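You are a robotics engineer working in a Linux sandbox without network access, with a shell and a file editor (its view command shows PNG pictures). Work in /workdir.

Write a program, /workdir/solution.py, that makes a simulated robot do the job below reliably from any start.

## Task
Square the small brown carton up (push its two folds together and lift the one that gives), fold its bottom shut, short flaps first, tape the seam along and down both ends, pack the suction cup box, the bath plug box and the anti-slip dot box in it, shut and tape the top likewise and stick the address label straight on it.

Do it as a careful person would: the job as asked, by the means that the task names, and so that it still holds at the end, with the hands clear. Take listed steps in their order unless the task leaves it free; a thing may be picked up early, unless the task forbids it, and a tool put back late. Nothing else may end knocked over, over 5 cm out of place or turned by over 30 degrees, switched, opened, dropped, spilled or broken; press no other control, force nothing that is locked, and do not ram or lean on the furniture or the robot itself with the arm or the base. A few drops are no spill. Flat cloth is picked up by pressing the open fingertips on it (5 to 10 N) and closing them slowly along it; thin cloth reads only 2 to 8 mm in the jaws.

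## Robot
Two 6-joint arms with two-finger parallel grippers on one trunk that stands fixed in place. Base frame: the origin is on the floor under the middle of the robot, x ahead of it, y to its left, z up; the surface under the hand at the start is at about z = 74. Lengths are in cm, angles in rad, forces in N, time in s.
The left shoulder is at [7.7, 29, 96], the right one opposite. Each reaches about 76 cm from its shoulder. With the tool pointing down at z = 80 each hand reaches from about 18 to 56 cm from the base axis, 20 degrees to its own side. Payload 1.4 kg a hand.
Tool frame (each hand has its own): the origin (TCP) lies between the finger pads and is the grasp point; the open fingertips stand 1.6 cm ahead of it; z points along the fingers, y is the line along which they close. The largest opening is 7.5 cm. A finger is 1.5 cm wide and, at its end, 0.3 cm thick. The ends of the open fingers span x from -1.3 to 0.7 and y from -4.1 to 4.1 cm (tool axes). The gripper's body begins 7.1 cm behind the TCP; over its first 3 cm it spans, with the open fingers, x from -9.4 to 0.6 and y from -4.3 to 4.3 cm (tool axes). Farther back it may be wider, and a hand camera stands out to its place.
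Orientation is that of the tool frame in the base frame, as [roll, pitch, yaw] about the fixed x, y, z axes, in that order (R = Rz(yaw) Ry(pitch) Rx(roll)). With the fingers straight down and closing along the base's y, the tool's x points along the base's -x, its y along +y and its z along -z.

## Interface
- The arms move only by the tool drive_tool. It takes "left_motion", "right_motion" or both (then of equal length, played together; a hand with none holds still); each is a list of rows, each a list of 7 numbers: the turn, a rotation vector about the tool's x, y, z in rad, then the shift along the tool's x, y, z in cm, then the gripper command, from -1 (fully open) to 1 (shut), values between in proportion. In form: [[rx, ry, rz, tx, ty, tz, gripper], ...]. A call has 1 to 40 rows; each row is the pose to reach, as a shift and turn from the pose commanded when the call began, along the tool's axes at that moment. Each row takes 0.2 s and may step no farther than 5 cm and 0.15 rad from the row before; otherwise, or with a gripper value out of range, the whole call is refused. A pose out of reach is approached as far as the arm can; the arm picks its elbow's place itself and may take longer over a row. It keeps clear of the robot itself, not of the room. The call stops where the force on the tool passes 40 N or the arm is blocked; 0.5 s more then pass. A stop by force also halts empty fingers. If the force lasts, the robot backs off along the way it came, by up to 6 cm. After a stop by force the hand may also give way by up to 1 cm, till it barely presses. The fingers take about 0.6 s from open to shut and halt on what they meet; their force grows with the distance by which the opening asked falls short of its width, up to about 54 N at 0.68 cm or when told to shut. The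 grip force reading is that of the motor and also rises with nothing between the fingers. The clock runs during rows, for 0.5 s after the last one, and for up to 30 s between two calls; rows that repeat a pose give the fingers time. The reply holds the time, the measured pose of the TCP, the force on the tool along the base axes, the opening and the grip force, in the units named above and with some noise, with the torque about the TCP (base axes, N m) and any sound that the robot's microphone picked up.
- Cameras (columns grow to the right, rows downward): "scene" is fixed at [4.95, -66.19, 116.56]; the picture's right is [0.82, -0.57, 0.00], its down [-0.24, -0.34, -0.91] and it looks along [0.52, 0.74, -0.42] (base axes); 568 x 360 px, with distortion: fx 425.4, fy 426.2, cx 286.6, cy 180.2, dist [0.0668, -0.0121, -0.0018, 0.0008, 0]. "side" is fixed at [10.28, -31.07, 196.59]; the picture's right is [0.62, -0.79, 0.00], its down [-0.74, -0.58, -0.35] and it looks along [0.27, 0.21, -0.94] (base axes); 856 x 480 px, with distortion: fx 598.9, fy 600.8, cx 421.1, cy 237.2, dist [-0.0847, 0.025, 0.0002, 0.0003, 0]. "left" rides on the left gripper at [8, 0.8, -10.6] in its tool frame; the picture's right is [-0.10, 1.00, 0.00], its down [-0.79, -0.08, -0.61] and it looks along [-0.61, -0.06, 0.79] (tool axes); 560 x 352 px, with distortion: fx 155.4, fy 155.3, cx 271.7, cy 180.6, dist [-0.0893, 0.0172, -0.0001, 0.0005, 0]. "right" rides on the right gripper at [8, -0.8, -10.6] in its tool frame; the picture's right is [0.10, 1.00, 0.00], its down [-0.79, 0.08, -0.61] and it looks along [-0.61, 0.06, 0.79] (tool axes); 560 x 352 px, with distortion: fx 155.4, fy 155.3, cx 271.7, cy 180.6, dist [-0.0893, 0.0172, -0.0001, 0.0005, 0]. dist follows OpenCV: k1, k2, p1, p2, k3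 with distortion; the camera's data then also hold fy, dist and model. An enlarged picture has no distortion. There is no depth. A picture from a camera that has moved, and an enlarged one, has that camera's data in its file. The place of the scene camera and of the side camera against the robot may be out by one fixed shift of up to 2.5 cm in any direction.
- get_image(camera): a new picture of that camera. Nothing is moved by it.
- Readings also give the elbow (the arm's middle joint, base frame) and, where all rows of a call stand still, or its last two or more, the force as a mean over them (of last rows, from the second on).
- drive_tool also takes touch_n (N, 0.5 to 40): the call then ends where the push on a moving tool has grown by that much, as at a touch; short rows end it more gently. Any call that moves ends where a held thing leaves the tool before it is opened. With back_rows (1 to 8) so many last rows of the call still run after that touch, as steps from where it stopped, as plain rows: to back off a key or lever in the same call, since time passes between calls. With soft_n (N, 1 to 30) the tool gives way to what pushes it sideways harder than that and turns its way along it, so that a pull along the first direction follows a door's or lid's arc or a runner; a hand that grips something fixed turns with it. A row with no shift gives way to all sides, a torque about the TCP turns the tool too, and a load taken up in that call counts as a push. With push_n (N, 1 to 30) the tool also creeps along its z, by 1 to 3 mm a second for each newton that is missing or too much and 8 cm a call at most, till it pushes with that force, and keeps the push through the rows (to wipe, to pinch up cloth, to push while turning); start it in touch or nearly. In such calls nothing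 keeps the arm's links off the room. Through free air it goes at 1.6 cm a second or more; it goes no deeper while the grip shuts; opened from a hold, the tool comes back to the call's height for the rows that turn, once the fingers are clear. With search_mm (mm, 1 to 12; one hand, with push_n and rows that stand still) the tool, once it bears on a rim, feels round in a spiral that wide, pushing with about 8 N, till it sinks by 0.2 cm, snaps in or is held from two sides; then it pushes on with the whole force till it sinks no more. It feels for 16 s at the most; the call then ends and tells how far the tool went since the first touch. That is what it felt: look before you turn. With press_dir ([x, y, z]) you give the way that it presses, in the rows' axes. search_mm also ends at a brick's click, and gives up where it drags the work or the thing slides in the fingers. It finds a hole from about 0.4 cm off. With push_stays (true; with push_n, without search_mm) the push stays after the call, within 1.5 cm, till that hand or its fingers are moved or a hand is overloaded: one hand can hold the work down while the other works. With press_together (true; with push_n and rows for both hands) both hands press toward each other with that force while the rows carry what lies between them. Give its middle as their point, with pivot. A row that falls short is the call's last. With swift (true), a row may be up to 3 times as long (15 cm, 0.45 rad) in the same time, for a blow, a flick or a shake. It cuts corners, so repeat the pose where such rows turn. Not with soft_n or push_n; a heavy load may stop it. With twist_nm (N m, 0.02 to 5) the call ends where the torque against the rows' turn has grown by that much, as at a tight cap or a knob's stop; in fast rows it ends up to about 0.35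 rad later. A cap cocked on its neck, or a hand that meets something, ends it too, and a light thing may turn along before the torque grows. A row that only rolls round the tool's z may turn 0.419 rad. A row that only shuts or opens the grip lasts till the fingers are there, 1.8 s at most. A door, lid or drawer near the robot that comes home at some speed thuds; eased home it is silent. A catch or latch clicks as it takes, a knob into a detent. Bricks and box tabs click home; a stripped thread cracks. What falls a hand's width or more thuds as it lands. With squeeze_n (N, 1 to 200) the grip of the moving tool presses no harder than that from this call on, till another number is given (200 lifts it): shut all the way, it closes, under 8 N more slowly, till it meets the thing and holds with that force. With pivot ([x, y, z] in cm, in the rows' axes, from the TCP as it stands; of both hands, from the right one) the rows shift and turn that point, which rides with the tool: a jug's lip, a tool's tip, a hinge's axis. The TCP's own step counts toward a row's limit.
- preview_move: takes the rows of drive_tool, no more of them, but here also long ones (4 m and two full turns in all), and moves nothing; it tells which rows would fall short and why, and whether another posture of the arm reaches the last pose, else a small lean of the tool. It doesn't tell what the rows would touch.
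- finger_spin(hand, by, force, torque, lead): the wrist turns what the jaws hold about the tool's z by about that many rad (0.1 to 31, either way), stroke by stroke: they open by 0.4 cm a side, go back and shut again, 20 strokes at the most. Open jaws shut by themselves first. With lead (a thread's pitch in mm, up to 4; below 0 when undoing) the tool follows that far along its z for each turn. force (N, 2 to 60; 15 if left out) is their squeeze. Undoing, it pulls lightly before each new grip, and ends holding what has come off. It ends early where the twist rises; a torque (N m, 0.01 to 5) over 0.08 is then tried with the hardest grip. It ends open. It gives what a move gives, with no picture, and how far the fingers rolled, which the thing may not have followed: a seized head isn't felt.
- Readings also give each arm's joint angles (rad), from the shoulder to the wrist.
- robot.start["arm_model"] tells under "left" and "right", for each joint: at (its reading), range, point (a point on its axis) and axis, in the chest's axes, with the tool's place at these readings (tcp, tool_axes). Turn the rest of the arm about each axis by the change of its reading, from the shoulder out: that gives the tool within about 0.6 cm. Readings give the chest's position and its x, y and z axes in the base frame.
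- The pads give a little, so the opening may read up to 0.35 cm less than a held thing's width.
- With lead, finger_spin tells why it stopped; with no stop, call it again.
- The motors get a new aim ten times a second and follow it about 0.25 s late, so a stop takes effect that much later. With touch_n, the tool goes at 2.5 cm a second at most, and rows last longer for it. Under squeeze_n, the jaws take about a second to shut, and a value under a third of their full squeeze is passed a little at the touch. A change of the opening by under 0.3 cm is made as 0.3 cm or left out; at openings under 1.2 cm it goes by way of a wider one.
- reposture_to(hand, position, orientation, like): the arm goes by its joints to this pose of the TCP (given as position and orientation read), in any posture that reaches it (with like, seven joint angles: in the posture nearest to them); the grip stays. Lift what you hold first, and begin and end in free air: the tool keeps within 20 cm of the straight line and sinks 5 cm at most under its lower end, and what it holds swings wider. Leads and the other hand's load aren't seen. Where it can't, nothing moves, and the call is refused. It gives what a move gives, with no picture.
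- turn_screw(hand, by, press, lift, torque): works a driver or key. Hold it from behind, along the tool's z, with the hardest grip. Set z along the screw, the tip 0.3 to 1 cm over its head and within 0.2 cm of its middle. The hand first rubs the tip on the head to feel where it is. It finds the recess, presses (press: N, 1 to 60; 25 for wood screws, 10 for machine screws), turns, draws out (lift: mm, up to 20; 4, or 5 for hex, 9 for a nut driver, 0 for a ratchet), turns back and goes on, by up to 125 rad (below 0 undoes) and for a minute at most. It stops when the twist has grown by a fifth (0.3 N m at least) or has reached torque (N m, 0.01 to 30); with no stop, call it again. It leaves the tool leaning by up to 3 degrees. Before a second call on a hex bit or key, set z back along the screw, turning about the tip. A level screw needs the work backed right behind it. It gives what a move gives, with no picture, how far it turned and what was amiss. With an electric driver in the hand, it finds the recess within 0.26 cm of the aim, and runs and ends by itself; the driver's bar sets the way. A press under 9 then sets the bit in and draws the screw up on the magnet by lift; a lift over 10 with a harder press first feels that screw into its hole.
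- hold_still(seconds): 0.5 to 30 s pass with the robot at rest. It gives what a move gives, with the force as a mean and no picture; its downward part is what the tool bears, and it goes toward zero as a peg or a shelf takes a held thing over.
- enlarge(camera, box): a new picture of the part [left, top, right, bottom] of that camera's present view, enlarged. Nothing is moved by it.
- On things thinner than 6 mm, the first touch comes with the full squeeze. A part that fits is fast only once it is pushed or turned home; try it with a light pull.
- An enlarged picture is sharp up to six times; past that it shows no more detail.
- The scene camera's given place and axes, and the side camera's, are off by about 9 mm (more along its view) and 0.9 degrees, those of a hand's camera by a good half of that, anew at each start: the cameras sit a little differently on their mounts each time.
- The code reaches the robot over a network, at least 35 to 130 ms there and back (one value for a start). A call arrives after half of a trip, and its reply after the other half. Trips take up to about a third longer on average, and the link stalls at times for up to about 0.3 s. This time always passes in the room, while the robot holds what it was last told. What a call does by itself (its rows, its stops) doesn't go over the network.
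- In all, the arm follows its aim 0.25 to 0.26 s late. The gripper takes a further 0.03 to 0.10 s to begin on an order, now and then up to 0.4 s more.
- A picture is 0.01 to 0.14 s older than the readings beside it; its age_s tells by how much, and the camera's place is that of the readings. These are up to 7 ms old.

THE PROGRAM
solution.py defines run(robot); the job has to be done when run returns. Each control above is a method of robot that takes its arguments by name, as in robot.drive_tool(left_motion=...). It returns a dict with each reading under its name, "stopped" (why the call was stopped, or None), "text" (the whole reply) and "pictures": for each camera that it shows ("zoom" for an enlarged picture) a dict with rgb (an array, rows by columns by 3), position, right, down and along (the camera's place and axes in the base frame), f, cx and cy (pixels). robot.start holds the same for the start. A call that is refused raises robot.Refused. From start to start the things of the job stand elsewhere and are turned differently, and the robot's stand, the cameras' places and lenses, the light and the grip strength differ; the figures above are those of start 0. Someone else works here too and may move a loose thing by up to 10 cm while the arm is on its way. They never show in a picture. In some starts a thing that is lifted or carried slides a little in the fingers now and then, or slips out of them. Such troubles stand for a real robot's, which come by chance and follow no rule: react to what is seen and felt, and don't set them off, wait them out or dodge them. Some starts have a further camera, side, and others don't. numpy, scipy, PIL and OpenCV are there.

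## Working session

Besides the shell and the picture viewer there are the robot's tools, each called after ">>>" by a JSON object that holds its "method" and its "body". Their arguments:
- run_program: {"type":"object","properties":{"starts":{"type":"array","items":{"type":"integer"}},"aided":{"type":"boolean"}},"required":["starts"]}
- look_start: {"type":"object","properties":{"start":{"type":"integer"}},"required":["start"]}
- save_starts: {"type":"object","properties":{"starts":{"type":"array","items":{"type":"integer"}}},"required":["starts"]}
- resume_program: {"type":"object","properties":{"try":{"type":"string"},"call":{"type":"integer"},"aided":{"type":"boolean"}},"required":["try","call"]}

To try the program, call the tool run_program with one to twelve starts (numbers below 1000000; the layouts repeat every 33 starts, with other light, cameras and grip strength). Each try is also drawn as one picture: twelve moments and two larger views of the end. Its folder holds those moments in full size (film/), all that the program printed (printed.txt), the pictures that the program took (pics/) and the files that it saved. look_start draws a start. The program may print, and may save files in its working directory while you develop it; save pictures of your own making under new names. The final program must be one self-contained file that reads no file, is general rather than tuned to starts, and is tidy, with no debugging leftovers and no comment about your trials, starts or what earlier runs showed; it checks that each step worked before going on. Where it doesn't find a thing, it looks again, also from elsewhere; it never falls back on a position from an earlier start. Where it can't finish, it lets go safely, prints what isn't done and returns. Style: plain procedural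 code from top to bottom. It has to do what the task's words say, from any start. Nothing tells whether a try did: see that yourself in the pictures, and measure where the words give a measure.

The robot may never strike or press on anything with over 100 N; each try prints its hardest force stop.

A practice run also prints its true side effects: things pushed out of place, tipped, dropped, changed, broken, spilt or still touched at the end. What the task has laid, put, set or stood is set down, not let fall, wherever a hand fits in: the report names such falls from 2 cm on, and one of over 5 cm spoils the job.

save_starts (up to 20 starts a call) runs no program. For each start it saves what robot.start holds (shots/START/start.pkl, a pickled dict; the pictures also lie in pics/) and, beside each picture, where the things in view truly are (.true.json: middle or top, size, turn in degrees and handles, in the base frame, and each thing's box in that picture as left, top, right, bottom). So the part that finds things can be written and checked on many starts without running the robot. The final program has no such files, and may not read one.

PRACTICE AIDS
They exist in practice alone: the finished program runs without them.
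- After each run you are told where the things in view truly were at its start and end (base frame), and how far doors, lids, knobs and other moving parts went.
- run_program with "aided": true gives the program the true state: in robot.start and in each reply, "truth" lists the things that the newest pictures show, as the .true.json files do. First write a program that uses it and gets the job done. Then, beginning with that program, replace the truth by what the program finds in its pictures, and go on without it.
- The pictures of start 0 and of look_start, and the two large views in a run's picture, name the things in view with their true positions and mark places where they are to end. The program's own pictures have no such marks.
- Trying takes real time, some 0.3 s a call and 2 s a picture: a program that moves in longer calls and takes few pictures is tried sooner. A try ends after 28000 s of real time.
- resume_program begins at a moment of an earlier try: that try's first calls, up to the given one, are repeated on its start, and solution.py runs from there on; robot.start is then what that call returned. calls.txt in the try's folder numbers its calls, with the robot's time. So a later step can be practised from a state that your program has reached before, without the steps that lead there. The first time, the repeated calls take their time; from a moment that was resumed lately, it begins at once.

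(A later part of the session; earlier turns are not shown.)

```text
truly, at the end (base frame, cm): small brown carton middle [40.2, -8.9, 86.6], turned -40.0 degrees; suction cup box middle [46.5, 22.2, 75.8], turned -6.0 degrees; small brown carton inside top [45.1, -3.0, 91.1], turned -40.0 degrees; bath plug box middle [62.5, 26.6, 75.5], turned 174.0 degrees; anti-slip dot box middle [47.3, 42.9, 75.3], turned -18.0 degrees; address label middle [71.2, 27.9, 81.5], turned -86.0 degrees; small brown carton front bottom flap middle [42.1, -6.6, 94.0], turned to 53.3 degrees (shut 90.0, open 0.0); small brown carton left wall middle [36.8, 4.0, 86.6], turned to 87.4 degrees (shut 90.0, open 0.0); small brown carton front top flap middle [40.2, -8.9, 77.8], turned to 0.8 degrees (shut 90.0, open 0.0); small brown carton right bottom flap middle [51.1, -7.9, 90.9], turned to 96.1 degrees (shut 90.0, open 0.0); small brown carton left bottom flap middle [39.6, 1.4, 90.9], turned to 96.2 degrees (shut 90.0, open 0.0); small brown carton right wall middle [53.9, -10.5, 86.6], turned to 87.4 degrees (shut 90.0, open 0.0); small brown carton left top flap middle [36.8, 4.0, 78.2], turned to 0.0 degrees (shut 90.0, open 0.0); blue tape gun middle [57.2, -45.0, 76.9], turned 41.0 degrees; small brown carton back bottom flap middle [48.6, 0.1, 94.0], turned to 53.3 degrees (shut 90.0, open 0.0); small brown carton back wall middle [50.5, 2.4, 86.6], turned to 92.6 degrees (shut 90.0, open 0.0)
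truly, parts that move: small brown carton back bottom flap turns from 90 (shut) to 0 (open) degrees: 0 at the start, -7.7 to 90.6 on the way, 53.3 at the end; small brown carton right bottom flap turns from 90 (shut) to 0 (open) degrees: -0 at the start, -0 to 164.6 on the way, 96.1 at the end; small brown carton front bottom flap turns from 90 (shut) to 0 (open) degrees: 0 at the start, -1.5 to 90.5 on the way, 53.3 at the end; small brown carton left bottom flap turns from 90 (shut) to 0 (open) degrees: 0 at the start, 0 to 164.6 on the way, 96.2 at the end; small brown carton back wall turns from 90 (shut) to 0 (open) degrees: 178 at the start, 45 to 178 on the way, 92.6 at the end; small brown carton left wall turns from 90 (shut) to 0 (open) degrees: 2 at the start, 2 to 135 on the way, 87.4 at the end; small brown carton back top flap turns from 90 (shut) to 0 (open) degrees: 0 at the start, -1 to 10.2 on the way, 1.1 at the end; small brown carton front top flap turns from 90 (shut) to 0 (open) degrees: 0 at the start, -5.2 to 4.1 on the way, 0.8 at the end
Could not tape the bottom: Can't get local object 'see_grip.<locals>.<lambda>'.
Could not get clear: the right hand finds no free way.
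Could not get clear: Can't get local object 'see_grip.<locals>.<lambda>'.
Could not tape the bottom: Can't get local object 'see_grip.<locals>.<lambda>'.
Could not get clear: Can't get local object 'see_grip.<locals>.<lambda>'.
Could not tape the bottom: Can't get local object 'see_grip.<locals>.<lambda>'.
Could not get clear: Can't get local object 'see_grip.<locals>.<lambda>'.
Could not tape the bottom: Can't get local object 'see_grip.<locals>.<lambda>'.
Could not get clear: Can't get local object 'see_grip.<locals>.<lambda>'.
Could not tape the bottom: Can't get local object 'see_grip.<locals>.<lambda>'.
Could not get clear: Can't get local object 'see_grip.<locals>.<lambda>'.
Could not tape the bottom: Can't get local object 'see_grip.<locals>.<lambda>'.
Could not get clear: Can't get local object 'see_grip.<locals>.<lambda>'.

start 307: the program ran to its end; ended at 482 s after 206 calls; force stops 0; side effects: none; picture: runs/080_start307/film.png
truly, at the start (base frame, cm): small brown carton middle [49.4, -4.5, 74.2], turned -79.0 degrees; suction cup box middle [48.2, 16.7, 75.8], turned 176.0 degrees; small brown carton inside top [45.0, -5.4, 81.8], turned -79.0 degrees; bath plug box middle [48.2, 35.4, 75.5], turned 170.0 degrees; anti-slip dot box middle [37.8, 32.3, 75.3], turned 71.0 degrees; address label middle [67.3, 17.4, 81.5], turned -116.0 degrees; small brown carton left bottom flap middle [40.4, -2.8, 74.8], turned to 0.0 degrees (shut 90.0, open 0.0); small brown carton front bottom flap middle [40.7, -6.3, 74.2], turned to 0.0 degrees (shut 90.0, open 0.0); small brown carton left wall middle [48.7, -1.1, 74.8], turned to 2.0 degrees (shut 90.0, open 0.0); small brown carton back bottom flap middle [43.7, -21.0, 75.1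], turned to 0.0 degrees (shut 90.0, open 0.0); small brown carton right bottom flap middle [44.7, -24.3, 74.4], turned to -0.0 degrees (shut 90.0, open 0.0); small brown carton back wall middle [52.4, -19.2, 75.1], turned to 178.0 degrees (shut 90.0, open 0.0); small brown carton left top flap middle [57.0, 0.6, 74.8], turned to 0.0 degrees (shut 90.0, open 0.0); small brown carton right wall middle [53.1, -22.7, 74.4], turned to 2.0 degrees (shut 90.0, open 0.0); small brown carton front top flap middle [58.1, -2.8, 74.2], turned to 0.0 degrees (shut 90.0, open 0.0); label feeder middle [70.3, 15.9, 77.7], turned -116.0 degrees
truly, at the end (base frame, cm): small brown carton middle [37.1, -9.6, 86.6], turned -49.0 degrees; suction cup box middle [46.7, 25.9, 75.8], turned 180.0 degrees; small brown carton inside top [42.9, -4.6, 91.1], turned -49.0 degrees; bath plug box middle [48.2, 35.4, 75.5], turned 170.0 degrees; anti-slip dot box middle [37.8, 32.3, 75.3], turned 71.0 degrees; address label middle [67.3, 17.4, 81.5], turned -116.0 degrees; door lever middle [17.3, 54.5, 102.1], turned to -0.0 degrees (shut 0.0, open 40.0); small brown carton front bottom flap middle [39.4, -7.6, 94.0], turned to 53.4 degrees (shut 90.0, open 0.0); small brown carton right bottom flap middle [48.1, -10.3, 90.8], turned to 98.6 degrees (shut 90.0, open 0.0); small brown carton right wall middle [50.5, -13.3, 86.6], turned to 87.4 degrees (shut 90.0, open 0.0); small brown carton left wall middle [35.8, 3.6, 86.6], turned to 87.4 degrees (shut 90.0, open 0.0); small brown carton front top flap middle [37.2, -9.6, 77.8], turned to 1.0 degrees (shut 90.0, open 0.0); blue tape gun middle [48.9, -47.5, 76.9], turned 30.0 degrees; small brown carton left bottom flap middle [38.2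, 0.7, 90.7], turned to 98.6 degrees (shut 90.0, open 0.0); small brown carton right top flap middle [50.5, -13.3, 78.2], turned to 0.0 degrees (shut 90.0, open 0.0); small brown carton back bottom flap middle [46.9, -2.0, 94.0], turned to 52.8 degrees (shut 90.0, open 0.0)
truly, parts that move: small brown carton left bottom flap turns from 90 (shut) to 0 (open) degrees: 0 at the start, 0 to 165.2 on the way, 98.6 at the end; small brown carton front bottom flap turns from 90 (shut) to 0 (open) degrees: 0 at the start, -3.3 to 90.5 on the way, 53.4 at the end; small brown carton left wall turns from 90 (shut) to 0 (open) degrees: 2 at the start, 2 to 135 on the way, 87.4 at the end; small brown carton back bottom flap turns from 90 (shut) to 0 (open) degrees: 0 at the start, -7.9 to 90.5 on the way, 52.8 at the end; small brown carton right bottom flap turns from 90 (shut) to 0 (open) degrees: -0 at the start, -0 to 165.3 on the way, 98.6 at the end; small brown carton back wall turns from 90 (shut) to 0 (open) degrees: 178 at the start, 45 to 178 on the way, 92.6 at the end; small brown carton left top flap turns from 90 (shut) to 0 (open) degrees: 0 at the start, 0 to 0 on the way, 0 at the end; small brown carton right wall turns from 90 (shut) to 0 (open) degrees: 2 at the start, 2 to 135 on the way, 87.4 at the end
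Could not tape the bottom: Can't get local object 'see_grip.<locals>.<lambda>'.
Could not get clear: the right hand finds no free way.
Could not get clear: Can't get local object 'see_grip.<locals>.<lambda>'.
Could not tape the bottom: Can't get local object 'see_grip.<locals>.<lambda>'.
Could not get clear: Can't get local object 'see_grip.<locals>.<lambda>'.
Could not tape the bottom: Can't get local object 'see_grip.<locals>.<lambda>'.
Could not get clear: Can't get local object 'see_grip.<locals>.<lambda>'.
Could not tape the bottom: Can't get local object 'see_grip.<locals>.<lambda>'.
Could not get clear: Can't get local object 'see_grip.<locals>.<lambda>'.
Could not tape the bottom: Can't get local object 'see_grip.<locals>.<lambda>'.
Could not get clear: Can't get local object 'see_grip.<locals>.<lambda>'.
Could not tape the bottom: Can't get local object 'see_grip.<locals>.<lambda>'.
Could not get clear: Can't get local object 'see_grip.<locals>.<lambda>'.

start 308: the program ran to its end; ended at 582 s after 197 calls; force stops 0; side effects: none; picture: runs/080_start308/film.png
truly, at the start (base frame, cm): suction cup box middle [46.7, 2.6, 75.8], turned -143.0 degrees; small brown carton inside top [36.2, -15.4, 81.8], turned -151.0 degrees; bath plug box middle [57.1, -7.0, 75.5], turned -61.0 degrees; anti-slip dot box middle [60.4, 8.6, 75.3], turned 169.0 degrees; address label middle [64.3, -14.4, 81.5], turned -137.0 degrees; door middle [34.7, 64.3, 99.9], turned to 0.0 degrees (shut 0.0, open 100.0); door lever middle [55.4, 44.2, 102.1], turned to -0.0 degrees (shut 0.0, open 40.0); small brown carton back wall middle [25.2, -26.5, 75.1], turned to 178.0 degrees (shut 90.0, open 0.0); small brown carton left wall middle [41.4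, -17.7, 74.8], turned to 2.0 degrees (shut 90.0, open 0.0); small brown carton back bottom flap middle [20.9, -18.8, 75.1], turned to 0.0 degrees (shut 90.0, open 0.0); small brown carton back top flap middle [29.5, -34.3, 75.1], turned to 0.0 degrees (shut 90.0, open 0.0); small brown carton front bottom flap middle [34.1, -11.6, 74.2], turned to 0.0 degrees (shut 90.0, open 0.0); small brown carton front top flap middle [42.6, -27.1, 74.2], turned to 0.0 degrees (shut 90.0, open 0.0); small brown carton left bottom flap middle [37.3, -10.2, 74.8], turned to 0.0 degrees (shut 90.0, open 0.0); small brown carton left top flap middle [45.5, -25.1, 74.8], turned to 0.0 degrees (shut 90.0, open 0.0); small brown carton right bottom flap middle [18.0, -20.8, 74.4], turned to -0.0 degrees (shut 90.0, open 0.0)
truly, at the end (base frame, cm): small brown carton middle [38.2, -11.7, 74.2], turned -109.0 degrees; suction cup box middle [56.1, 17.1, 75.8], turned -179.0 degrees; small brown carton inside top [34.0, -10.3, 81.8], turned -109.0 degrees; bath plug box middle [57.7, -6.8, 75.5], turned -68.0 degrees; anti-slip dot box middle [60.4, 8.6, 75.3], turned 169.0 degrees; address label middle [64.3, -14.4, 81.5], turned -137.0 degrees; small brown carton right wall middle [34.5, -22.6, 81.9], turned to 87.5 degrees (shut 90.0, open 0.0); small brown carton right bottom flap middle [26.5, -19.8, 81.8], turned to 0.0 degrees (shut 90.0, open 0.0); small brown carton right top flap middle [42.5, -25.3, 81.8], turned to 0.1 degrees (shut 90.0, open 0.0); small brown carton back wall middle [38.0, -12.3, 89.5], turned to 92.5 degrees (shut 90.0, open 0.0); small brown carton back bottom flap middle [29.6, -9.4, 89.5], turned to 0.3 degrees (shut 90.0, open 0.0); small brown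 carton back top flap middle [46.4, -15.2, 89.5], turned to -0.1 degrees (shut 90.0, open 0.0); door lever middle [55.4, 44.2, 102.1], turned to -0.0 degrees (shut 0.0, open 40.0); leaflet middle [50.9, -46.9, 87.3], turned -136.0 degrees; door middle [34.7, 64.3, 99.9], turned to 0.0 degrees (shut 0.0, open 100.0); small brown carton front bottom flap middle [29.8, -8.8, 74.2], turned to 1.0 degrees (shut 90.0, open 0.0)
truly, parts that move: door turns from 0 (shut) to 100 (open) degrees: 0 at the start, 0 to 0 on the way, 0 at the end; door lever turns from 0 (shut) to 40 (open) degrees: -0 at the start, -0 to -0 on the way, -0 at the end; small brown carton back wall turns from 90 (shut) to 0 (open) degrees: 178 at the start, 45 to 178 on the way, 92.5 at the end; small brown carton left wall turns from 90 (shut) to 0 (open) degrees: 2 at the start, 2 to 135 on the way, 87.5 at the end; small brown carton back bottom flap turns from 90 (shut) to 0 (open) degrees: 0 at the start, 0 to 4.8 on the way, 0.3 at the end; small brown carton back top flap turns from 90 (shut) to 0 (open) degrees: 0 at the start, -0.1 to 0 on the way, -0.1 at the end; small brown carton front bottom flap turns from 90 (shut) to 0 (open) degrees: 0 at the start, 0 to 4.2 on the way, 1 at the end; small brown carton front top flap turns from 90 (shut) to 0 (open) degrees: 0 at the start, 0 to 0.2 on the way, 0.2 at the end
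Could not square the carton up: the carton does not stay square.
Could not square the carton up: the carton does not stay square.
Could not fold the short bottom flaps: the bath plug box is out of reach.
Could not fold the short bottom flaps: the bath plug box is out of reach.
Could not fold the short bottom flaps: the bath plug box is out of reach.
Could not fold the short bottom flaps: the bath plug box is out of reach.
Could not fold the short bottom flaps: the bath plug box is out of reach.
Could not fold the short bottom flaps: the bath plug box is out of reach.

start 310: the program ran to its end; ended at 493 s after 229 calls; force stops 0; side effects: none; picture: runs/080_start310/film.png
truly, at the start (base frame, cm): small brown carton middle [36.9, -14.8, 74.2], turned -102.0 degrees; suction cup box middle [39.8, 16.4, 75.8], turned -29.0 degrees; small brown carton inside top [32.5, -13.9, 81.8], turned -102.0 degrees; bath plug box middle [50.2, 1.3, 75.5], turned -158.0 degrees; anti-slip dot box middle [49.9, 32.5, 75.3], turned -70.0 degrees; address label middle [64.0, 6.4, 81.5], turned -78.0 degrees; small brown carton left bottom flap middle [29.3, -9.6, 74.8], turned to 0.0 degrees (shut 90.0, open 0.0); small brown carton front bottom flap middle [28.2, -12.9, 74.2], turned to 0.0 degrees (shut 90.0, open 0.0); small brown carton left wall middle [37.6, -11.4, 74.8], turned to 2.0 degrees (shut 90.0, open 0.0); small brown carton back bottom flap middle [25.1, -27.6, 75.1], turned to 0.0 degrees (shut 90.0, open 0.0); small brown carton left top flap middle [46.0, -13.2, 74.8], turned to 0.0 degrees (shut 90.0, open 0.0); small brown carton back wall middle [33.7, -29.4, 75.1], turned to 178.0 degrees (shut 90.0, open 0.0); small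 brown carton front top flap middle [45.6, -16.7, 74.2], turned to 0.0 degrees (shut 90.0, open 0.0); small brown carton right bottom flap middle [24.7, -31.1, 74.4], turned to -0.0 degrees (shut 90.0, open 0.0); small brown carton right wall middle [33.0, -32.9, 74.4], turned to 2.0 degrees (shut 90.0, open 0.0); small brown carton back top flap middle [42.4, -31.3, 75.1], turned to 0.0 degrees (shut 90.0, open 0.0)
truly, at the end (base frame, cm): small brown carton middle [31.6, -8.4, 86.6], turned -51.0 degrees; suction cup box middle [39.8, 16.4, 75.8], turned -29.0 degrees; small brown carton inside top [37.6, -3.6, 91.1], turned -51.0 degrees; bath plug box middle [52.7, 17.2, 75.5], turned -179.0 degrees; anti-slip dot box middle [49.9, 32.5, 75.3], turned -70.0 degrees; address label middle [64.0, 6.4, 81.5], turned -78.0 degrees; small brown carton front bottom flap middle [34.0, -6.5, 94.0], turned to 53.2 degrees (shut 90.0, open 0.0); small brown carton right bottom flap middle [42.6, -9.4, 90.9], turned to 95.9 degrees (shut 90.0, open 0.0); small brown carton right wall middle [44.8, -12.5, 86.6], turned to 87.4 degrees (shut 90.0, open 0.0); small brown carton left wall middle [30.7, 4.9, 86.6], turned to 87.4 degrees (shut 90.0, open 0.0); blue tape gun middle [42.5, -52.5, 76.9], turned 19.0 degrees; small brown carton left bottom flap middle [33.0, 1.8, 91.0], turned to 94.9 degrees (shut 90.0, open 0.0); small brown carton front top flap middle [31.6, -8.4, 77.8], turned to 0.4 degrees (shut 90.0, open 0.0); small brown carton right top flap middle [44.8, -12.5, 78.2], turned to 0.0 degrees (shut 90.0, open 0.0); small brown carton back bottom flap middle [41.5, -1.1, 94.0], turned to 53.3 degrees (shut 90.0, open 0.0); small brown carton left top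 flap middle [30.7, 4.9, 78.2], turned to -0.0 degrees (shut 90.0, open 0.0)
truly, parts that move: small brown carton left bottom flap turns from 90 (shut) to 0 (open) degrees: 0 at the start, 0 to 162.7 on the way, 94.9 at the end; small brown carton front bottom flap turns from 90 (shut) to 0 (open) degrees: 0 at the start, -5.3 to 90.5 on the way, 53.2 at the end; small brown carton left wall turns from 90 (shut) to 0 (open) degrees: 2 at the start, 2 to 135 on the way, 87.4 at the end; small brown carton back bottom flap turns from 90 (shut) to 0 (open) degrees: 0 at the start, -16.9 to 90.6 on the way, 53.3 at the end; small brown carton left top flap turns from 90 (shut) to 0 (open) degrees: 0 at the start, 0 to 0 on the way, -0 at the end; small brown carton back wall turns from 90 (shut) to 0 (open) degrees: 178 at the start, 45 to 178 on the way, 92.6 at the end; small brown carton front top flap turns from 90 (shut) to 0 (open) degrees: 0 at the start, -1.4 to 4.2 on the way, 0.4 at the end; small brown carton right bottom flap turns from 90 (shut) to 0 (open) degrees: -0 at the start, -0 to 164.7 on the way, 95.9 at the end
Could not tape the bottom: Can't get local object 'see_grip.<locals>.<lambda>'.
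Could not get clear: the right hand finds no free way.
Could not get clear: Can't get local object 'see_grip.<locals>.<lambda>'.
Could not tape the bottom: Can't get local object 'see_grip.<locals>.<lambda>'.
Could not get clear: Can't get local object 'see_grip.<locals>.<lambda>'.
Could not tape the bottom: Can't get local object 'see_grip.<locals>.<lambda>'.
Could not get clear: Can't get local object 'see_grip.<locals>.<lambda>'.
Could not tape the bottom: Can't get local object 'see_grip.<locals>.<lambda>'.
Could not get clear: Can't get local object 'see_grip.<locals>.<lambda>'.
Could not tape the bottom: Can't get local object 'see_grip.<locals>.<lambda>'.
Could not get clear: Can't get local object 'see_grip.<locals>.<lambda>'.
Could not tape the bottom: Can't get local object 'see_grip.<locals>.<lambda>'.
Could not get clear: Can't get local object 'see_grip.<locals>.<lambda>'.

start 311: the program ran to its end; ended at 533 s after 227 calls; force stops 0; side effects: none; picture: runs/080_start311/film.png
truly, at the start (base frame, cm): suction cup box middle [42.6, 2.9, 75.8], turned -48.0 degrees; small brown carton inside top [35.8, -17.1, 81.8], turned -86.0 degrees; bath plug box middle [57.1, 3.9, 75.5], turned 120.0 degrees; anti-slip dot box middle [56.2, 16.9, 75.3], turned 134.0 degrees; address label middle [66.2, 3.2, 81.5], turned -96.0 degrees; small brown carton back bottom flap middle [32.5, -32.3, 75.1], turned to 0.0 degrees (shut 90.0, open 0.0); small brown carton front bottom flap middle [31.4, -17.4, 74.2], turned to 0.0 degrees (shut 90.0, open 0.0); small brown carton left bottom flap middle [31.5, -13.9, 74.8], turned to 0.0 degrees (shut 90.0, open 0.0); small brown carton back wall middle [41.4, -31.7, 75.1], turned to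 178.0 degrees (shut 90.0, open 0.0); small brown carton right bottom flap middle [33.2, -35.8, 74.4], turned to -0.0 degrees (shut 90.0, open 0.0); small brown carton left wall middle [40.0, -13.2, 74.8], turned to 2.0 degrees (shut 90.0, open 0.0); small brown carton right wall middle [41.7, -35.2, 74.4], turned to 2.0 degrees (shut 90.0, open 0.0); small brown carton back top flap middle [50.2, -31.0, 75.1], turned to 0.0 degrees (shut 90.0, open 0.0); small brown carton front top flap middle [49.1, -16.1, 74.2], turned to 0.0 degrees (shut 90.0, open 0.0); small brown carton left top flap middle [48.5, -12.6, 74.8], turned to 0.0 degrees (shut 90.0, open 0.0); small brown carton right top flap middle [50.1, -34.5, 74.4], turned to -0.0 degrees (shut 90.0, open 0.0)
truly, at the end (base frame, cm): small brown carton middle [33.1, -9.0, 86.6], turned -44.0 degrees; suction cup box middle [41.0, 17.2, 75.8], turned 0.0 degrees; small brown carton inside top [38.4, -3.4, 91.1], turned -44.0 degrees; bath plug box middle [57.1, 3.9, 75.5], turned 120.0 degrees; anti-slip dot box middle [56.2, 16.9, 75.3], turned 134.0 degrees; address label middle [66.2, 3.2, 81.5], turned -96.0 degrees; door lever middle [19.7, 46.3, 102.1], turned to -0.0 degrees (shut 0.0, open 40.0); small brown carton left wall middle [30.5, 4.1, 86.6], turned to 87.4 degrees (shut 90.0, open 0.0); small brown carton left bottom flap middle [33.2, 1.4, 90.9], turned to 96.2 degrees (shut 90.0, open 0.0); small brown carton front bottom flap middle [35.2, -6.7, 94.0], turned to 53.3 degrees (shut 90.0, open 0.0); small brown carton right bottom flap middle [44.1, -8.6, 91.1], turned to 93.7 degrees (shut 90.0, open 0.0); small brown carton right wall middle [46.7, -11.3, 86.6], turned to 87.4 degrees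 (shut 90.0, open 0.0); small brown carton back bottom flap middle [42.0, -0.5, 94.0], turned to 53.2 degrees (shut 90.0, open 0.0); small brown carton left top flap middle [30.5, 4.1, 78.2], turned to 0.0 degrees (shut 90.0, open 0.0); small brown carton back wall middle [44.2, 1.7, 86.6], turned to 92.6 degrees (shut 90.0, open 0.0); small brown carton front top flap middle [33.1, -8.9, 77.8], turned to 0.9 degrees (shut 90.0, open 0.0)
truly, parts that move: small brown carton back bottom flap turns from 90 (shut) to 0 (open) degrees: 0 at the start, -9.2 to 90.5 on the way, 53.2 at the end; small brown carton front bottom flap turns from 90 (shut) to 0 (open) degrees: 0 at the start, -3.9 to 90.5 on the way, 53.3 at the end; small brown carton left bottom flap turns from 90 (shut) to 0 (open) degrees: 0 at the start, 0 to 163.5 on the way, 96.2 at the end; small brown carton back wall turns from 90 (shut) to 0 (open) degrees: 178 at the start, 45 to 178 on the way, 92.6 at the end; small brown carton right bottom flap turns from 90 (shut) to 0 (open) degrees: -0 at the start, -0 to 159.4 on the way, 93.7 at the end; small brown carton left wall turns from 90 (shut) to 0 (open) degrees: 2 at the start, 2 to 135 on the way, 87.4 at the end; small brown carton right wall turns from 90 (shut) to 0 (open) degrees: 2 at the start, 2 to 135 on the way, 87.4 at the end; small brown carton back top flap turns from 90 (shut) to 0 (open) degrees: 0 at the start, 0 to 3.1 on the way, 1.2 at the end
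Could not tape the bottom: Can't get local object 'see_grip.<locals>.<lambda>'.
Could not get clear: the right hand finds no free way.
Could not get clear: Can't get local object 'see_grip.<locals>.<lambda>'.
Could not tape the bottom: Can't get local object 'see_grip.<locals>.<lambda>'.
Could not get clear: Can't get local object 'see_grip.<locals>.<lambda>'.
Could not tape the bottom: Can't get local object 'see_grip.<locals>.<lambda>'.
Could not get clear: Can't get local object 'see_grip.<locals>.<lambda>'.
Could not tape the bottom: Can't get local object 'see_grip.<locals>.<lambda>'.
Could not get clear: Can't get local object 'see_grip.<locals>.<lambda>'.
Could not tape the bottom: Can't get local object 'see_grip.<locals>.<lambda>'.
Could not get clear: Can't get local object 'see_grip.<locals>.<lambda>'.
Could not tape the bottom: Can't get local object 'see_grip.<locals>.<lambda>'.
Could not get clear: Can't get local object 'see_grip.<locals>.<lambda>'.

start 317: the program ran to its end; ended at 481 s after 194 calls; force stops 0; side effects: none; picture: runs/080_start317/film.png
truly, at the start (base frame, cm): suction cup box middle [56.2, 15.3, 75.8], turned -7.0 degrees; small brown carton inside top [44.1, -11.5, 81.8], turned -85.0 degrees; bath plug box middle [44.8, 24.2, 75.5], turned 172.0 degrees; anti-slip dot box middle [57.6, 26.1, 75.3], turned -179.0 degrees; address label middle [76.7, 9.0, 81.5], turned -112.0 degrees; small brown carton left bottom flap middle [39.8, -8.4, 74.8], turned to 0.0 degrees (shut 90.0, open 0.0); small brown carton front bottom flap middle [39.7, -11.9, 74.2], turned to 0.0 degrees (shut 90.0, open 0.0); small brown carton back bottom flap middle [41.1, -26.9, 75.1], turned to 0.0 degrees (shut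 90.0, open 0.0); small brown carton left wall middle [48.2, -7.6, 74.8], turned to 2.0 degrees (shut 90.0, open 0.0); small brown carton right bottom flap middle [41.9, -30.3, 74.4], turned to -0.0 degrees (shut 90.0, open 0.0); small brown carton back wall middle [50.0, -26.0, 75.1], turned to 178.0 degrees (shut 90.0, open 0.0); door lever middle [25.8, 47.3, 102.1], turned to -0.0 degrees (shut 0.0, open 40.0); small brown carton right wall middle [50.3, -29.5, 74.4], turned to 2.0 degrees (shut 90.0, open 0.0); small brown carton left top flap middle [56.7, -6.8, 74.8], turned to 0.0 degrees (shut 90.0, open 0.0); small brown carton front top flap middle [57.4, -10.3, 74.2], turned to 0.0 degrees (shut 90.0, open 0.0); small brown carton back top flap middle [58.8, -25.2, 75.1], turned to 0.0 degrees (shut 90.0, open 0.0)
truly, at the end (base frame, cm): small brown carton middle [43.0, -21.5, 86.6], turned -45.0 degrees; suction cup box middle [56.8, 15.9, 75.8], turned -14.0 degrees; small brown carton inside top [48.4, -16.1, 91.1], turned -45.0 degrees; bath plug box middle [44.8, 24.2, 75.5], turned 172.0 degrees; anti-slip dot box middle [57.6, 26.1, 75.3], turned -179.0 degrees; address label middle [76.7, 9.0, 81.5], turned -112.0 degrees; small brown carton front bottom flap middle [45.2, -19.3, 94.0], turned to 53.3 degrees (shut 90.0, open 0.0); door lever middle [25.8, 47.3, 102.1], turned to -0.0 degrees (shut 0.0, open 40.0); small brown carton left bottom flap middle [43.3, -11.2, 90.8], turned to 98.0 degrees (shut 90.0, open 0.0); small brown carton front top flap middle [43.0, -21.5, 77.8], turned to 1.1 degrees (shut 90.0, open 0.0); small brown carton right bottom flap middle [54.0, -21.4, 90.8], turned to 98.1 degrees (shut 90.0, open 0.0); small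 brown carton left wall middle [40.7, -8.4, 86.6], turned to 87.4 degrees (shut 90.0, open 0.0); small brown carton back bottom flap middle [52.1, -13.2, 94.0], turned to 53.2 degrees (shut 90.0, open 0.0); small brown carton right wall middle [56.6, -24.2, 86.6], turned to 87.4 degrees (shut 90.0, open 0.0); small brown carton left top flap middle [40.7, -8.4, 78.2], turned to 0.0 degrees (shut 90.0, open 0.0); small brown carton back wall middle [54.3, -11.1, 86.6], turned to 92.6 degrees (shut 90.0, open 0.0)
truly, parts that move: small brown carton left bottom flap turns from 90 (shut) to 0 (open) degrees: 0 at the start, 0 to 163.7 on the way, 98 at the end; small brown carton front bottom flap turns from 90 (shut) to 0 (open) degrees: 0 at the start, -4.4 to 90.5 on the way, 53.3 at the end; small brown carton back bottom flap turns from 90 (shut) to 0 (open) degrees: 0 at the start, -8.4 to 90.5 on the way, 53.2 at the end; small brown carton left wall turns from 90 (shut) to 0 (open) degrees: 2 at the start, 2 to 135 on the way, 87.4 at the end; small brown carton right bottom flap turns from 90 (shut) to 0 (open) degrees: -0 at the start, -0 to 164.2 on the way, 98.1 at the end; small brown carton back wall turns from 90 (shut) to 0 (open) degrees: 178 at the start, 45 to 178 on the way, 92.6 at the end; door lever turns from 0 (shut) to 40 (open) degrees: -0 at the start, -0 to -0 on the way, -0 at the end; small brown carton right wall turns from 90 (shut) to 0 (open) degrees: 2 at the start, 2 to 135 on the way, 87.4 at the end
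Could not tape the bottom: the gun has slid in the fingers.
Could not get clear: Can't get local object 'see_grip.<locals>.<lambda>'.
Could not tape the bottom: Can't get local object 'see_grip.<locals>.<lambda>'.
Could not get clear: Can't get local object 'see_grip.<locals>.<lambda>'.
Could not tape the bottom: Can't get local object 'see_grip.<locals>.<lambda>'.
Could not get clear: Can't get local object 'see_grip.<locals>.<lambda>'.
Could not tape the bottom: Can't get local object 'see_grip.<locals>.<lambda>'.
Could not get clear: Can't get local object 'see_grip.<locals>.<lambda>'.
Could not tape the bottom: Can't get local object 'see_grip.<locals>.<lambda>'.
Could not get clear: Can't get local object 'see_grip.<locals>.<lambda>'.
Could not tape the bottom: Can't get local object 'see_grip.<locals>.<lambda>'.
Could not get clear: Can't get local object 'see_grip.<locals>.<lambda>'.

start 318: the program ran to its end; ended at 495 s after 211 calls; force stops 1, the hardest at 40 N; side effects: none; picture: runs/080_start318/film.png
truly, at the start (base frame, cm): small brown carton middle [39.2, -2.8, 74.2], turned -81.0 degrees; suction cup box middle [31.8, 18.1, 75.8], turned -38.0 degrees; small brown carton inside top [34.8, -3.5, 81.8], turned -81.0 degrees; bath plug box middle [33.1, 31.6, 75.5], turned -141.0 degrees; anti-slip dot box middle [45.2, 36.3, 75.3], turned 53.0 degrees; address label middle [58.8, 20.6, 81.5], turned -90.0 degrees; small brown carton left bottom flap middle [30.3, -0.7, 74.8], turned to 0.0 degrees (shut 90.0, open 0.0); small brown carton front bottom flap middle [30.5, -4.3, 74.2], turned to 0.0 degrees (shut 90.0, open 0.0); small brown carton left wall middle [38.7, 0.7, 74.8], turned to 2.0 degrees (shut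 90.0, open 0.0); small brown carton back bottom flap middle [32.9, -19.1, 75.1], turned to 0.0 degrees (shut 90.0, open 0.0); small brown carton back wall middle [41.7, -17.6, 75.1], turned to 178.0 degrees (shut 90.0, open 0.0); small brown carton right bottom flap middle [33.9, -22.5, 74.4], turned to -0.0 degrees (shut 90.0, open 0.0); small brown carton left top flap middle [47.0, 2.0, 74.8], turned to 0.0 degrees (shut 90.0, open 0.0); small brown carton front top flap middle [48.0, -1.4, 74.2], turned to 0.0 degrees (shut 90.0, open 0.0); small brown carton right wall middle [42.3, -21.1, 74.4], turned to 2.0 degrees (shut 90.0, open 0.0); small brown carton back top flap middle [50.5, -16.1, 75.1], turned to 0.0 degrees (shut 90.0, open 0.0)
truly, at the end (base frame, cm): small brown carton middle [34.9, -12.3, 86.6], turned -46.0 degrees; suction cup box middle [28.1, 40.4, 75.8], turned 1.0 degrees; small brown carton inside top [40.4, -6.9, 91.1], turned -46.0 degrees; bath plug box middle [33.1, 31.6, 75.5], turned -141.0 degrees; anti-slip dot box middle [45.2, 36.3, 75.3], turned 53.0 degrees; address label middle [58.8, 20.6, 81.5], turned -90.0 degrees; small brown carton front bottom flap middle [37.1, -10.1, 94.0], turned to 53.4 degrees (shut 90.0, open 0.0); small brown carton right bottom flap middle [45.9, -12.4, 90.7], turned to 99.2 degrees (shut 90.0, open 0.0); small brown carton right wall middle [48.4, -15.2, 86.6], turned to 87.4 degrees (shut 90.0, open 0.0); small brown carton front top flap middle [34.9, -12.3, 77.8], turned to 0.6 degrees (shut 90.0, open 0.0); door lever middle [6.2, 52.7, 102.1], turned to -0.0 degrees (shut 0.0, open 40.0); small brown carton back bottom flap middle [44.1, -4.2, 94.0], turned to 53.2 degrees (shut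 90.0, open 0.0); small brown carton left bottom flap middle [35.3, -2.0, 90.7], turned to 99.6 degrees (shut 90.0, open 0.0); small brown carton right top flap middle [48.4, -15.2, 78.2], turned to -0.0 degrees (shut 90.0, open 0.0); blue tape gun middle [52.0, -44.9, 76.9], turned 41.0 degrees; small brown carton left wall middle [32.8, 0.9, 86.6], turned to 87.4 degrees (shut 90.0, open 0.0)
truly, parts that move: small brown carton left bottom flap turns from 90 (shut) to 0 (open) degrees: 0 at the start, 0 to 166.3 on the way, 99.6 at the end; small brown carton front bottom flap turns from 90 (shut) to 0 (open) degrees: 0 at the start, -8.7 to 90.6 on the way, 53.4 at the end; small brown carton left wall turns from 90 (shut) to 0 (open) degrees: 2 at the start, 2 to 135 on the way, 87.4 at the end; small brown carton back bottom flap turns from 90 (shut) to 0 (open) degrees: 0 at the start, -14.8 to 90.6 on the way, 53.2 at the end; small brown carton back wall turns from 90 (shut) to 0 (open) degrees: 178 at the start, 45 to 178 on the way, 92.6 at the end; small brown carton right bottom flap turns from 90 (shut) to 0 (open) degrees: -0 at the start, -0.1 to 165.6 on the way, 99.2 at the end; small brown carton left top flap turns from 90 (shut) to 0 (open) degrees: 0 at the start, -1.1 to 0 on the way, -1.1 at the end; small brown carton front top flap turns from 90 (shut) to 0 (open) degrees: 0 at the start, -1.4 to 4.3 on the way, 0.6 at the end
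Could not tape the bottom: Can't get local object 'see_grip.<locals>.<lambda>'.
Could not get clear: the right hand finds no free way.
Could not get clear: Can't get local object 'see_grip.<locals>.<lambda>'.
Could not tape the bottom: Can't get local object 'see_grip.<locals>.<lambda>'.
Could not get clear: Can't get local object 'see_grip.<locals>.<lambda>'.
Could not tape the bottom: Can't get local object 'see_grip.<locals>.<lambda>'.
Could not get clear: Can't get local object 'see_grip.<locals>.<lambda>'.
Could not tape the bottom: Can't get local object 'see_grip.<locals>.<lambda>'.
Could not get clear: Can't get local object 'see_grip.<locals>.<lambda>'.
Could not tape the bottom: Can't get local object 'see_grip.<locals>.<lambda>'.
Could not get clear: Can't get local object 'see_grip.<locals>.<lambda>'.
Could not tape the bottom: Can't get local object 'see_grip.<locals>.<lambda>'.
Could not get clear: Can't get local object 'see_grip.<locals>.<lambda>'.

start 320: the program ran to its end; ended at 542 s after 200 calls; force stops 0; side effects: none; picture: runs/080_start320/film.png
truly, at the start (base frame, cm): small brown carton middle [44.0, 12.8, 74.2], turned -32.0 degrees; suction cup box middle [21.3, 35.4, 75.8], turned -174.0 degrees; small brown carton inside top [41.6, 9.1, 81.8], turned -32.0 degrees; bath plug box middle [31.7, 29.6, 75.5], turned -106.0 degrees; anti-slip dot box middle [11.8, 47.8, 75.3], turned 49.0 degrees; address label middle [37.2, 40.0, 81.5], turned -47.0 degrees; small brown carton left bottom flap middle [36.5, 7.6, 74.8], turned to 0.0 degrees (shut 90.0, open 0.0); small brown carton front bottom flap middle [39.2, 5.4, 74.2], turned to 0.0 degrees (shut 90.0, open 0.0); spare tape roll middle [26.4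, 67.6, 76.4], turned -138.0 degrees; small brown carton left wall middle [41.0, 14.7, 74.8], turned to 2.0 degrees (shut 90.0, open 0.0); small brown carton back bottom flap middle [51.9, -2.7, 75.1], turned to 0.0 degrees (shut 90.0, open 0.0); label feeder middle [39.6, 42.2, 77.7], turned -47.0 degrees; spare tape roll middle [39.7, 64.7, 76.4], turned -138.0 degrees; small brown carton left top flap middle [45.6, 21.9, 74.8], turned to 0.0 degrees (shut 90.0, open 0.0); small brown carton front top flap middle [48.8, 20.3, 74.2], turned to 0.0 degrees (shut 90.0, open 0.0); small brown carton right bottom flap middle [55.0, -4.3, 74.4], turned to -0.0 degrees (shut 90.0, open 0.0)
truly, at the end (base frame, cm): small brown carton middle [37.7, -3.1, 86.6], turned -45.0 degrees; suction cup box middle [21.3, 35.4, 75.8], turned -174.0 degrees; small brown carton inside top [43.1, 2.4, 91.1], turned -45.0 degrees; bath plug box middle [31.0, 29.9, 75.5], turned -107.0 degrees; anti-slip dot box middle [11.8, 47.8, 75.3], turned 49.0 degrees; address label middle [34.2, 41.2, 81.5], turned -65.0 degrees; label feeder middle [37.2, 42.6, 77.7], turned -65.0 degrees; small brown carton left wall middle [35.5, 10.0, 86.6], turned to 87.4 degrees (shut 90.0, open 0.0); small brown carton left bottom flap middle [38.0, 7.2, 91.0], turned to 94.7 degrees (shut 90.0, open 0.0); small brown carton left top flap middle [35.5, 10.0, 78.2], turned to 1.0 degrees (shut 90.0, open 0.0); small brown carton back bottom flap middle [46.9, 5.2, 94.0], turned to 53.0 degrees (shut 90.0, open 0.0); small brown carton front bottom flap middle [39.9, -0.9, 94.0], turned to 53.3 degrees (shut 90.0, open 0.0); small brown carton back wall middle [49.0, 7.3, 86.6], turned to 92.6 degrees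 (shut 90.0, open 0.0); small brown carton right bottom flap middle [48.7, -3.0, 90.9], turned to 95.6 degrees (shut 90.0, open 0.0); small brown carton right wall middle [51.3, -5.8, 86.6], turned to 87.4 degrees (shut 90.0, open 0.0); small brown carton front top flap middle [37.8, -3.0, 77.8], turned to 1.2 degrees (shut 90.0, open 0.0)
truly, parts that move: small brown carton left bottom flap turns from 90 (shut) to 0 (open) degrees: 0 at the start, 0 to 161.6 on the way, 94.7 at the end; small brown carton front bottom flap turns from 90 (shut) to 0 (open) degrees: 0 at the start, -2.1 to 90.4 on the way, 53.3 at the end; small brown carton left wall turns from 90 (shut) to 0 (open) degrees: 2 at the start, 2 to 135 on the way, 87.4 at the end; small brown carton back bottom flap turns from 90 (shut) to 0 (open) degrees: 0 at the start, -9.1 to 90.5 on the way, 53 at the end; small brown carton left top flap turns from 90 (shut) to 0 (open) degrees: 0 at the start, 0 to 1 on the way, 1 at the end; small brown carton front top flap turns from 90 (shut) to 0 (open) degrees: 0 at the start, -2 to 5.9 on the way, 1.2 at the end; small brown carton right bottom flap turns from 90 (shut) to 0 (open) degrees: -0 at the start, -0 to 163.5 on the way, 95.6 at the end; small brown carton back wall turns from 90 (shut) to 0 (open) degrees: 178 at the start, 45 to 178 on the way, 92.6 at the end
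Could not tape the bottom: Can't get local object 'see_grip.<locals>.<lambda>'.
Could not get clear: the right hand finds no free way.
Could not get clear: Can't get local object 'see_grip.<locals>.<lambda>'.
Could not tape the bottom: Can't get local object 'see_grip.<locals>.<lambda>'.
Could not get clear: Can't get local object 'see_grip.<locals>.<lambda>'.
Could not tape the bottom: Can't get local object 'see_grip.<locals>.<lambda>'.
Could not get clear: Can't get local object 'see_grip.<locals>.<lambda>'.
Could not tape the bottom: Can't get local object 'see_grip.<locals>.<lambda>'.
Could not get clear: Can't get local object 'see_grip.<locals>.<lambda>'.
Could not tape the bottom: Can't get local object 'see_grip.<locals>.<lambda>'.
Could not get clear: Can't get local object 'see_grip.<locals>.<lambda>'.
Could not tape the bottom: Can't get local object 'see_grip.<locals>.<lambda>'.
Could not get clear: Can't get local object 'see_grip.<locals>.<lambda>'.

start 326: the program ran to its end; ended at 851 s after 340 calls; force stops 0; side effects: none; picture: runs/080_start326/film.png
truly, at the start (base frame, cm): suction cup box middle [42.1, 5.3, 75.8], turned 12.0 degrees; small brown carton inside top [30.6, -12.4, 81.8], turned -157.0 degrees; bath plug box middle [51.4, 0.4, 75.5], turned 47.0 degrees; anti-slip dot box middle [53.4, 16.5, 75.3], turned -87.0 degrees; address label middle [61.6, -12.2, 81.5], turned -139.0 degrees; small brown carton left top flap middle [38.9, -22.9, 74.8], turned to 0.0 degrees (shut 90.0, open 0.0); small brown carton front top flap middle [35.9, -24.7, 74.2], turned to 0.0 degrees (shut 90.0, open 0.0); leaflet middle [45.4, -41.5, 87.3], turned -131.0 degrees; small brown carton left wall middle [35.6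, -15.1, 74.8], turned to 2.0 degrees (shut 90.0, open 0.0); small brown carton back top flap middle [22.1, -30.6, 75.1], turned to 0.0 degrees (shut 90.0, open 0.0); small brown carton back wall middle [18.6, -22.5, 75.1], turned to 178.0 degrees (shut 90.0, open 0.0); small brown carton left bottom flap middle [32.2, -7.3, 74.8], turned to 0.0 degrees (shut 90.0, open 0.0); small brown carton right top flap middle [18.7, -31.7, 74.4], turned to -0.0 degrees (shut 90.0, open 0.0); small brown carton front bottom flap middle [28.8, -8.4, 74.2], turned to 0.0 degrees (shut 90.0, open 0.0); small brown carton back bottom flap middle [15.0, -14.3, 75.1], turned to 0.0 degrees (shut 90.0, open 0.0); label feeder middle [63.8, -14.7, 77.7], turned -139.0 degrees
truly, at the end (base frame, cm): small brown carton middle [36.5, -12.6, 86.6], turned -38.0 degrees; suction cup box middle [64.9, 19.9, 75.8], turned -29.0 degrees; small brown carton inside top [41.2, -6.6, 91.1], turned -38.0 degrees; bath plug box middle [58.9, 4.6, 75.5], turned 30.0 degrees; anti-slip dot box middle [53.4, 16.5, 75.3], turned -87.0 degrees; address label middle [61.6, -12.2, 81.5], turned -139.0 degrees; door lever middle [47.4, 50.1, 102.1], turned to -0.0 degrees (shut 0.0, open 40.0); small brown carton front bottom flap middle [38.4, -10.2, 94.0], turned to 53.4 degrees (shut 90.0, open 0.0); leaflet middle [47.2, -42.4, 87.3], turned -132.0 degrees; small brown carton right bottom flap middle [47.4, -11.2, 90.7], turned to 99.6 degrees (shut 90.0, open 0.0); small brown carton front top flap middle [36.5, -12.5, 77.8], turned to 1.5 degrees (shut 90.0, open 0.0); small brown carton right wall middle [50.3, -13.7, 86.6], turned to 87.4 degrees (shut 90.0, open 0.0); small brown carton left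 bottom flap middle [35.5, -2.3, 90.7], turned to 99.4 degrees (shut 90.0, open 0.0); small brown carton back bottom flap middle [44.6, -3.3, 94.0], turned to 53.3 degrees (shut 90.0, open 0.0); small brown carton right top flap middle [50.3, -13.7, 78.2], turned to 0.1 degrees (shut 90.0, open 0.0); small brown carton left wall middle [32.7, 0.2, 86.6], turned to 87.4 degrees (shut 90.0, open 0.0)
truly, parts that move: small brown carton left top flap turns from 90 (shut) to 0 (open) degrees: 0 at the start, 0 to 0.1 on the way, 0.1 at the end; small brown carton front top flap turns from 90 (shut) to 0 (open) degrees: 0 at the start, 0 to 4.5 on the way, 1.5 at the end; small brown carton left wall turns from 90 (shut) to 0 (open) degrees: 2 at the start, 2 to 135 on the way, 87.4 at the end; small brown carton back top flap turns from 90 (shut) to 0 (open) degrees: 0 at the start, -1.4 to 1.9 on the way, 0.9 at the end; small brown carton back wall turns from 90 (shut) to 0 (open) degrees: 178 at the start, 45 to 178 on the way, 92.6 at the end; small brown carton left bottom flap turns from 90 (shut) to 0 (open) degrees: 0 at the start, -2.2 to 164.4 on the way, 99.4 at the end; small brown carton right top flap turns from 90 (shut) to 0 (open) degrees: -0 at the start, -0 to 0.1 on the way, 0.1 at the end; small brown carton front bottom flap turns from 90 (shut) to 0 (open) degrees: 0 at the start, -8.9 to 90.7 on the way, 53.4 at the end
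Could not square the carton up: the carton does not stay square.
Could not square the carton up: the carton does not stay square.
Could not tape the bottom: Can't get local object 'see_grip.<locals>.<lambda>'.
Could not get clear: Can't get local object 'see_grip.<locals>.<lambda>'.
Could not tape the bottom: Can't get local object 'see_grip.<locals>.<lambda>'.
Could not get clear: Can't get local object 'see_grip.<locals>.<lambda>'.
Could not tape the bottom: Can't get local object 'see_grip.<locals>.<lambda>'.
Could not get clear: Can't get local object 'see_grip.<locals>.<lambda>'.
Could not tape the bottom: Can't get local object 'see_grip.<locals>.<lambda>'.
Could not get clear: Can't get local object 'see_grip.<locals>.<lambda>'.
Could not tape the bottom: Can't get local object 'see_grip.<locals>.<lambda>'.
Could not get clear: Can't get local object 'see_grip.<locals>.<lambda>'.
Could not tape the bottom: Can't get local object 'see_grip.<locals>.<lambda>'.
Could not get clear: Can't get local object 'see_grip.<locals>.<lambda>'.

start 298: the program ran to its end; ended at 753 s after 274 calls; force stops 0; side effects: none; picture: runs/080_start298/film.png
truly, at the start (base frame, cm): small brown carton middle [43.0, 16.0, 74.2], turned -50.0 degrees; suction cup box middle [36.8, 41.9, 75.8], turned -62.0 degrees; small brown carton inside top [39.5, 13.2, 81.8], turned -50.0 degrees; bath plug box middle [23.5, 46.1, 75.5], turned 48.0 degrees; anti-slip dot box middle [26.0, 30.5, 75.3], turned -86.0 degrees; address label middle [49.9, 45.3, 81.5], turned -48.0 degrees; small brown carton left bottom flap middle [34.2, 13.3, 74.8], turned to 0.0 degrees (shut 90.0, open 0.0); small brown carton front bottom flap middle [36.1, 10.3, 74.2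], turned to 0.0 degrees (shut 90.0, open 0.0); small brown carton back bottom flap middle [45.7, -1.2, 75.1], turned to 0.0 degrees (shut 90.0, open 0.0); small brown carton left wall middle [40.7, 18.7, 74.8], turned to 2.0 degrees (shut 90.0, open 0.0); small brown carton right bottom flap middle [48.3, -3.6, 74.4], turned to -0.0 degrees (shut 90.0, open 0.0); small brown carton left top flap middle [47.3, 24.2, 74.8], turned to 0.0 degrees (shut 90.0, open 0.0); small brown carton back wall middle [52.6, 4.5, 75.1], turned to 178.0 degrees (shut 90.0, open 0.0); small brown carton right wall middle [54.8, 1.8, 74.4], turned to 2.0 degrees (shut 90.0, open 0.0); label feeder middle [52.3, 47.5, 77.7], turned -48.0 degrees; small brown carton front top flap middle [49.8, 21.7, 74.2], turned to 0.0 degrees (shut 90.0, open 0.0)
truly, at the end (base frame, cm): small brown carton middle [43.8, -0.7, 86.6], turned -28.0 degrees; suction cup box middle [29.1, 55.6, 75.8], turned -30.0 degrees; small brown carton inside top [47.4, 6.1, 91.1], turned -28.0 degrees; bath plug box middle [23.3, 46.2, 76.9], turned 53.0 degrees; anti-slip dot box middle [17.7, 37.9, 75.3], turned -142.0 degrees; address label middle [49.9, 45.3, 81.5], turned -48.0 degrees; small brown carton left wall middle [37.9, 11.3, 86.6], turned to 87.4 degrees (shut 90.0, open 0.0); small brown carton left bottom flap middle [41.2, 9.3, 90.9], turned to 96.9 degrees (shut 90.0, open 0.0); small brown carton left top flap middle [38.0, 11.2, 78.2], turned to 1.2 degrees (shut 90.0, open 0.0); small brown carton back bottom flap middle [50.2, 9.8, 94.0], turned to 53.3 degrees (shut 90.0, open 0.0); small brown carton back wall middle [51.7, 12.5, 86.6], turned to 92.6 degrees (shut 90.0, open 0.0); label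 feeder middle [52.3, 47.5, 77.7], turned -48.0 degrees; small brown carton front bottom flap middle [45.2, 2.0, 94.0], turned to 53.3 degrees (shut 90.0, open 0.0); small brown carton back top flap middle [51.6, 12.5, 77.8], turned to 1.0 degrees (shut 90.0, open 0.0); small brown carton right bottom flap middle [54.3, 2.5, 90.9], turned to 96.3 degrees (shut 90.0, open 0.0); blue tape gun middle [57.5, -16.2, 76.9], turned 74.0 degrees
truly, parts that move: small brown carton left bottom flap turns from 90 (shut) to 0 (open) degrees: 0 at the start, 0 to 165.3 on the way, 96.9 at the end; small brown carton front bottom flap turns from 90 (shut) to 0 (open) degrees: 0 at the start, -6.1 to 90.5 on the way, 53.3 at the end; small brown carton back bottom flap turns from 90 (shut) to 0 (open) degrees: 0 at the start, -17.3 to 90.6 on the way, 53.3 at the end; small brown carton left wall turns from 90 (shut) to 0 (open) degrees: 2 at the start, 2 to 135 on the way, 87.4 at the end; small brown carton right bottom flap turns from 90 (shut) to 0 (open) degrees: -0 at the start, -0 to 167.4 on the way, 96.3 at the end; small brown carton left top flap turns from 90 (shut) to 0 (open) degrees: 0 at the start, 0 to 3.2 on the way, 1.2 at the end; small brown carton back wall turns from 90 (shut) to 0 (open) degrees: 178 at the start, 45 to 178 on the way, 92.6 at the end; small brown carton right wall turns from 90 (shut) to 0 (open) degrees: 2 at the start, 2 to 135 on the way, 87.4 at the end
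Could not square the carton up: the carton does not stay square.
Could not square the carton up: the anti-slip dot box is out of reach.
Could not tape the bottom: the gun is out of reach.
Could not tape the bottom: Can't get local object 'see_grip.<locals>.<lambda>'.
Could not get clear: the right hand finds no free way.
Could not get clear: Can't get local object 'see_grip.<locals>.<lambda>'.
Could not tape the bottom: Can't get local object 'see_grip.<locals>.<lambda>'.
Could not get clear: Can't get local object 'see_grip.<locals>.<lambda>'.
Could not tape the bottom: Can't get local object 'see_grip.<locals>.<lambda>'.
Could not get clear: Can't get local object 'see_grip.<locals>.<lambda>'.
Could not tape the bottom: Can't get local object 'see_grip.<locals>.<lambda>'.
Could not get clear: Can't get local object 'see_grip.<locals>.<lambda>'.
Could not tape the bottom: Can't get local object 'see_grip.<locals>.<lambda>'.
Could not get clear: Can't get local object 'see_grip.<locals>.<lambda>'.
```

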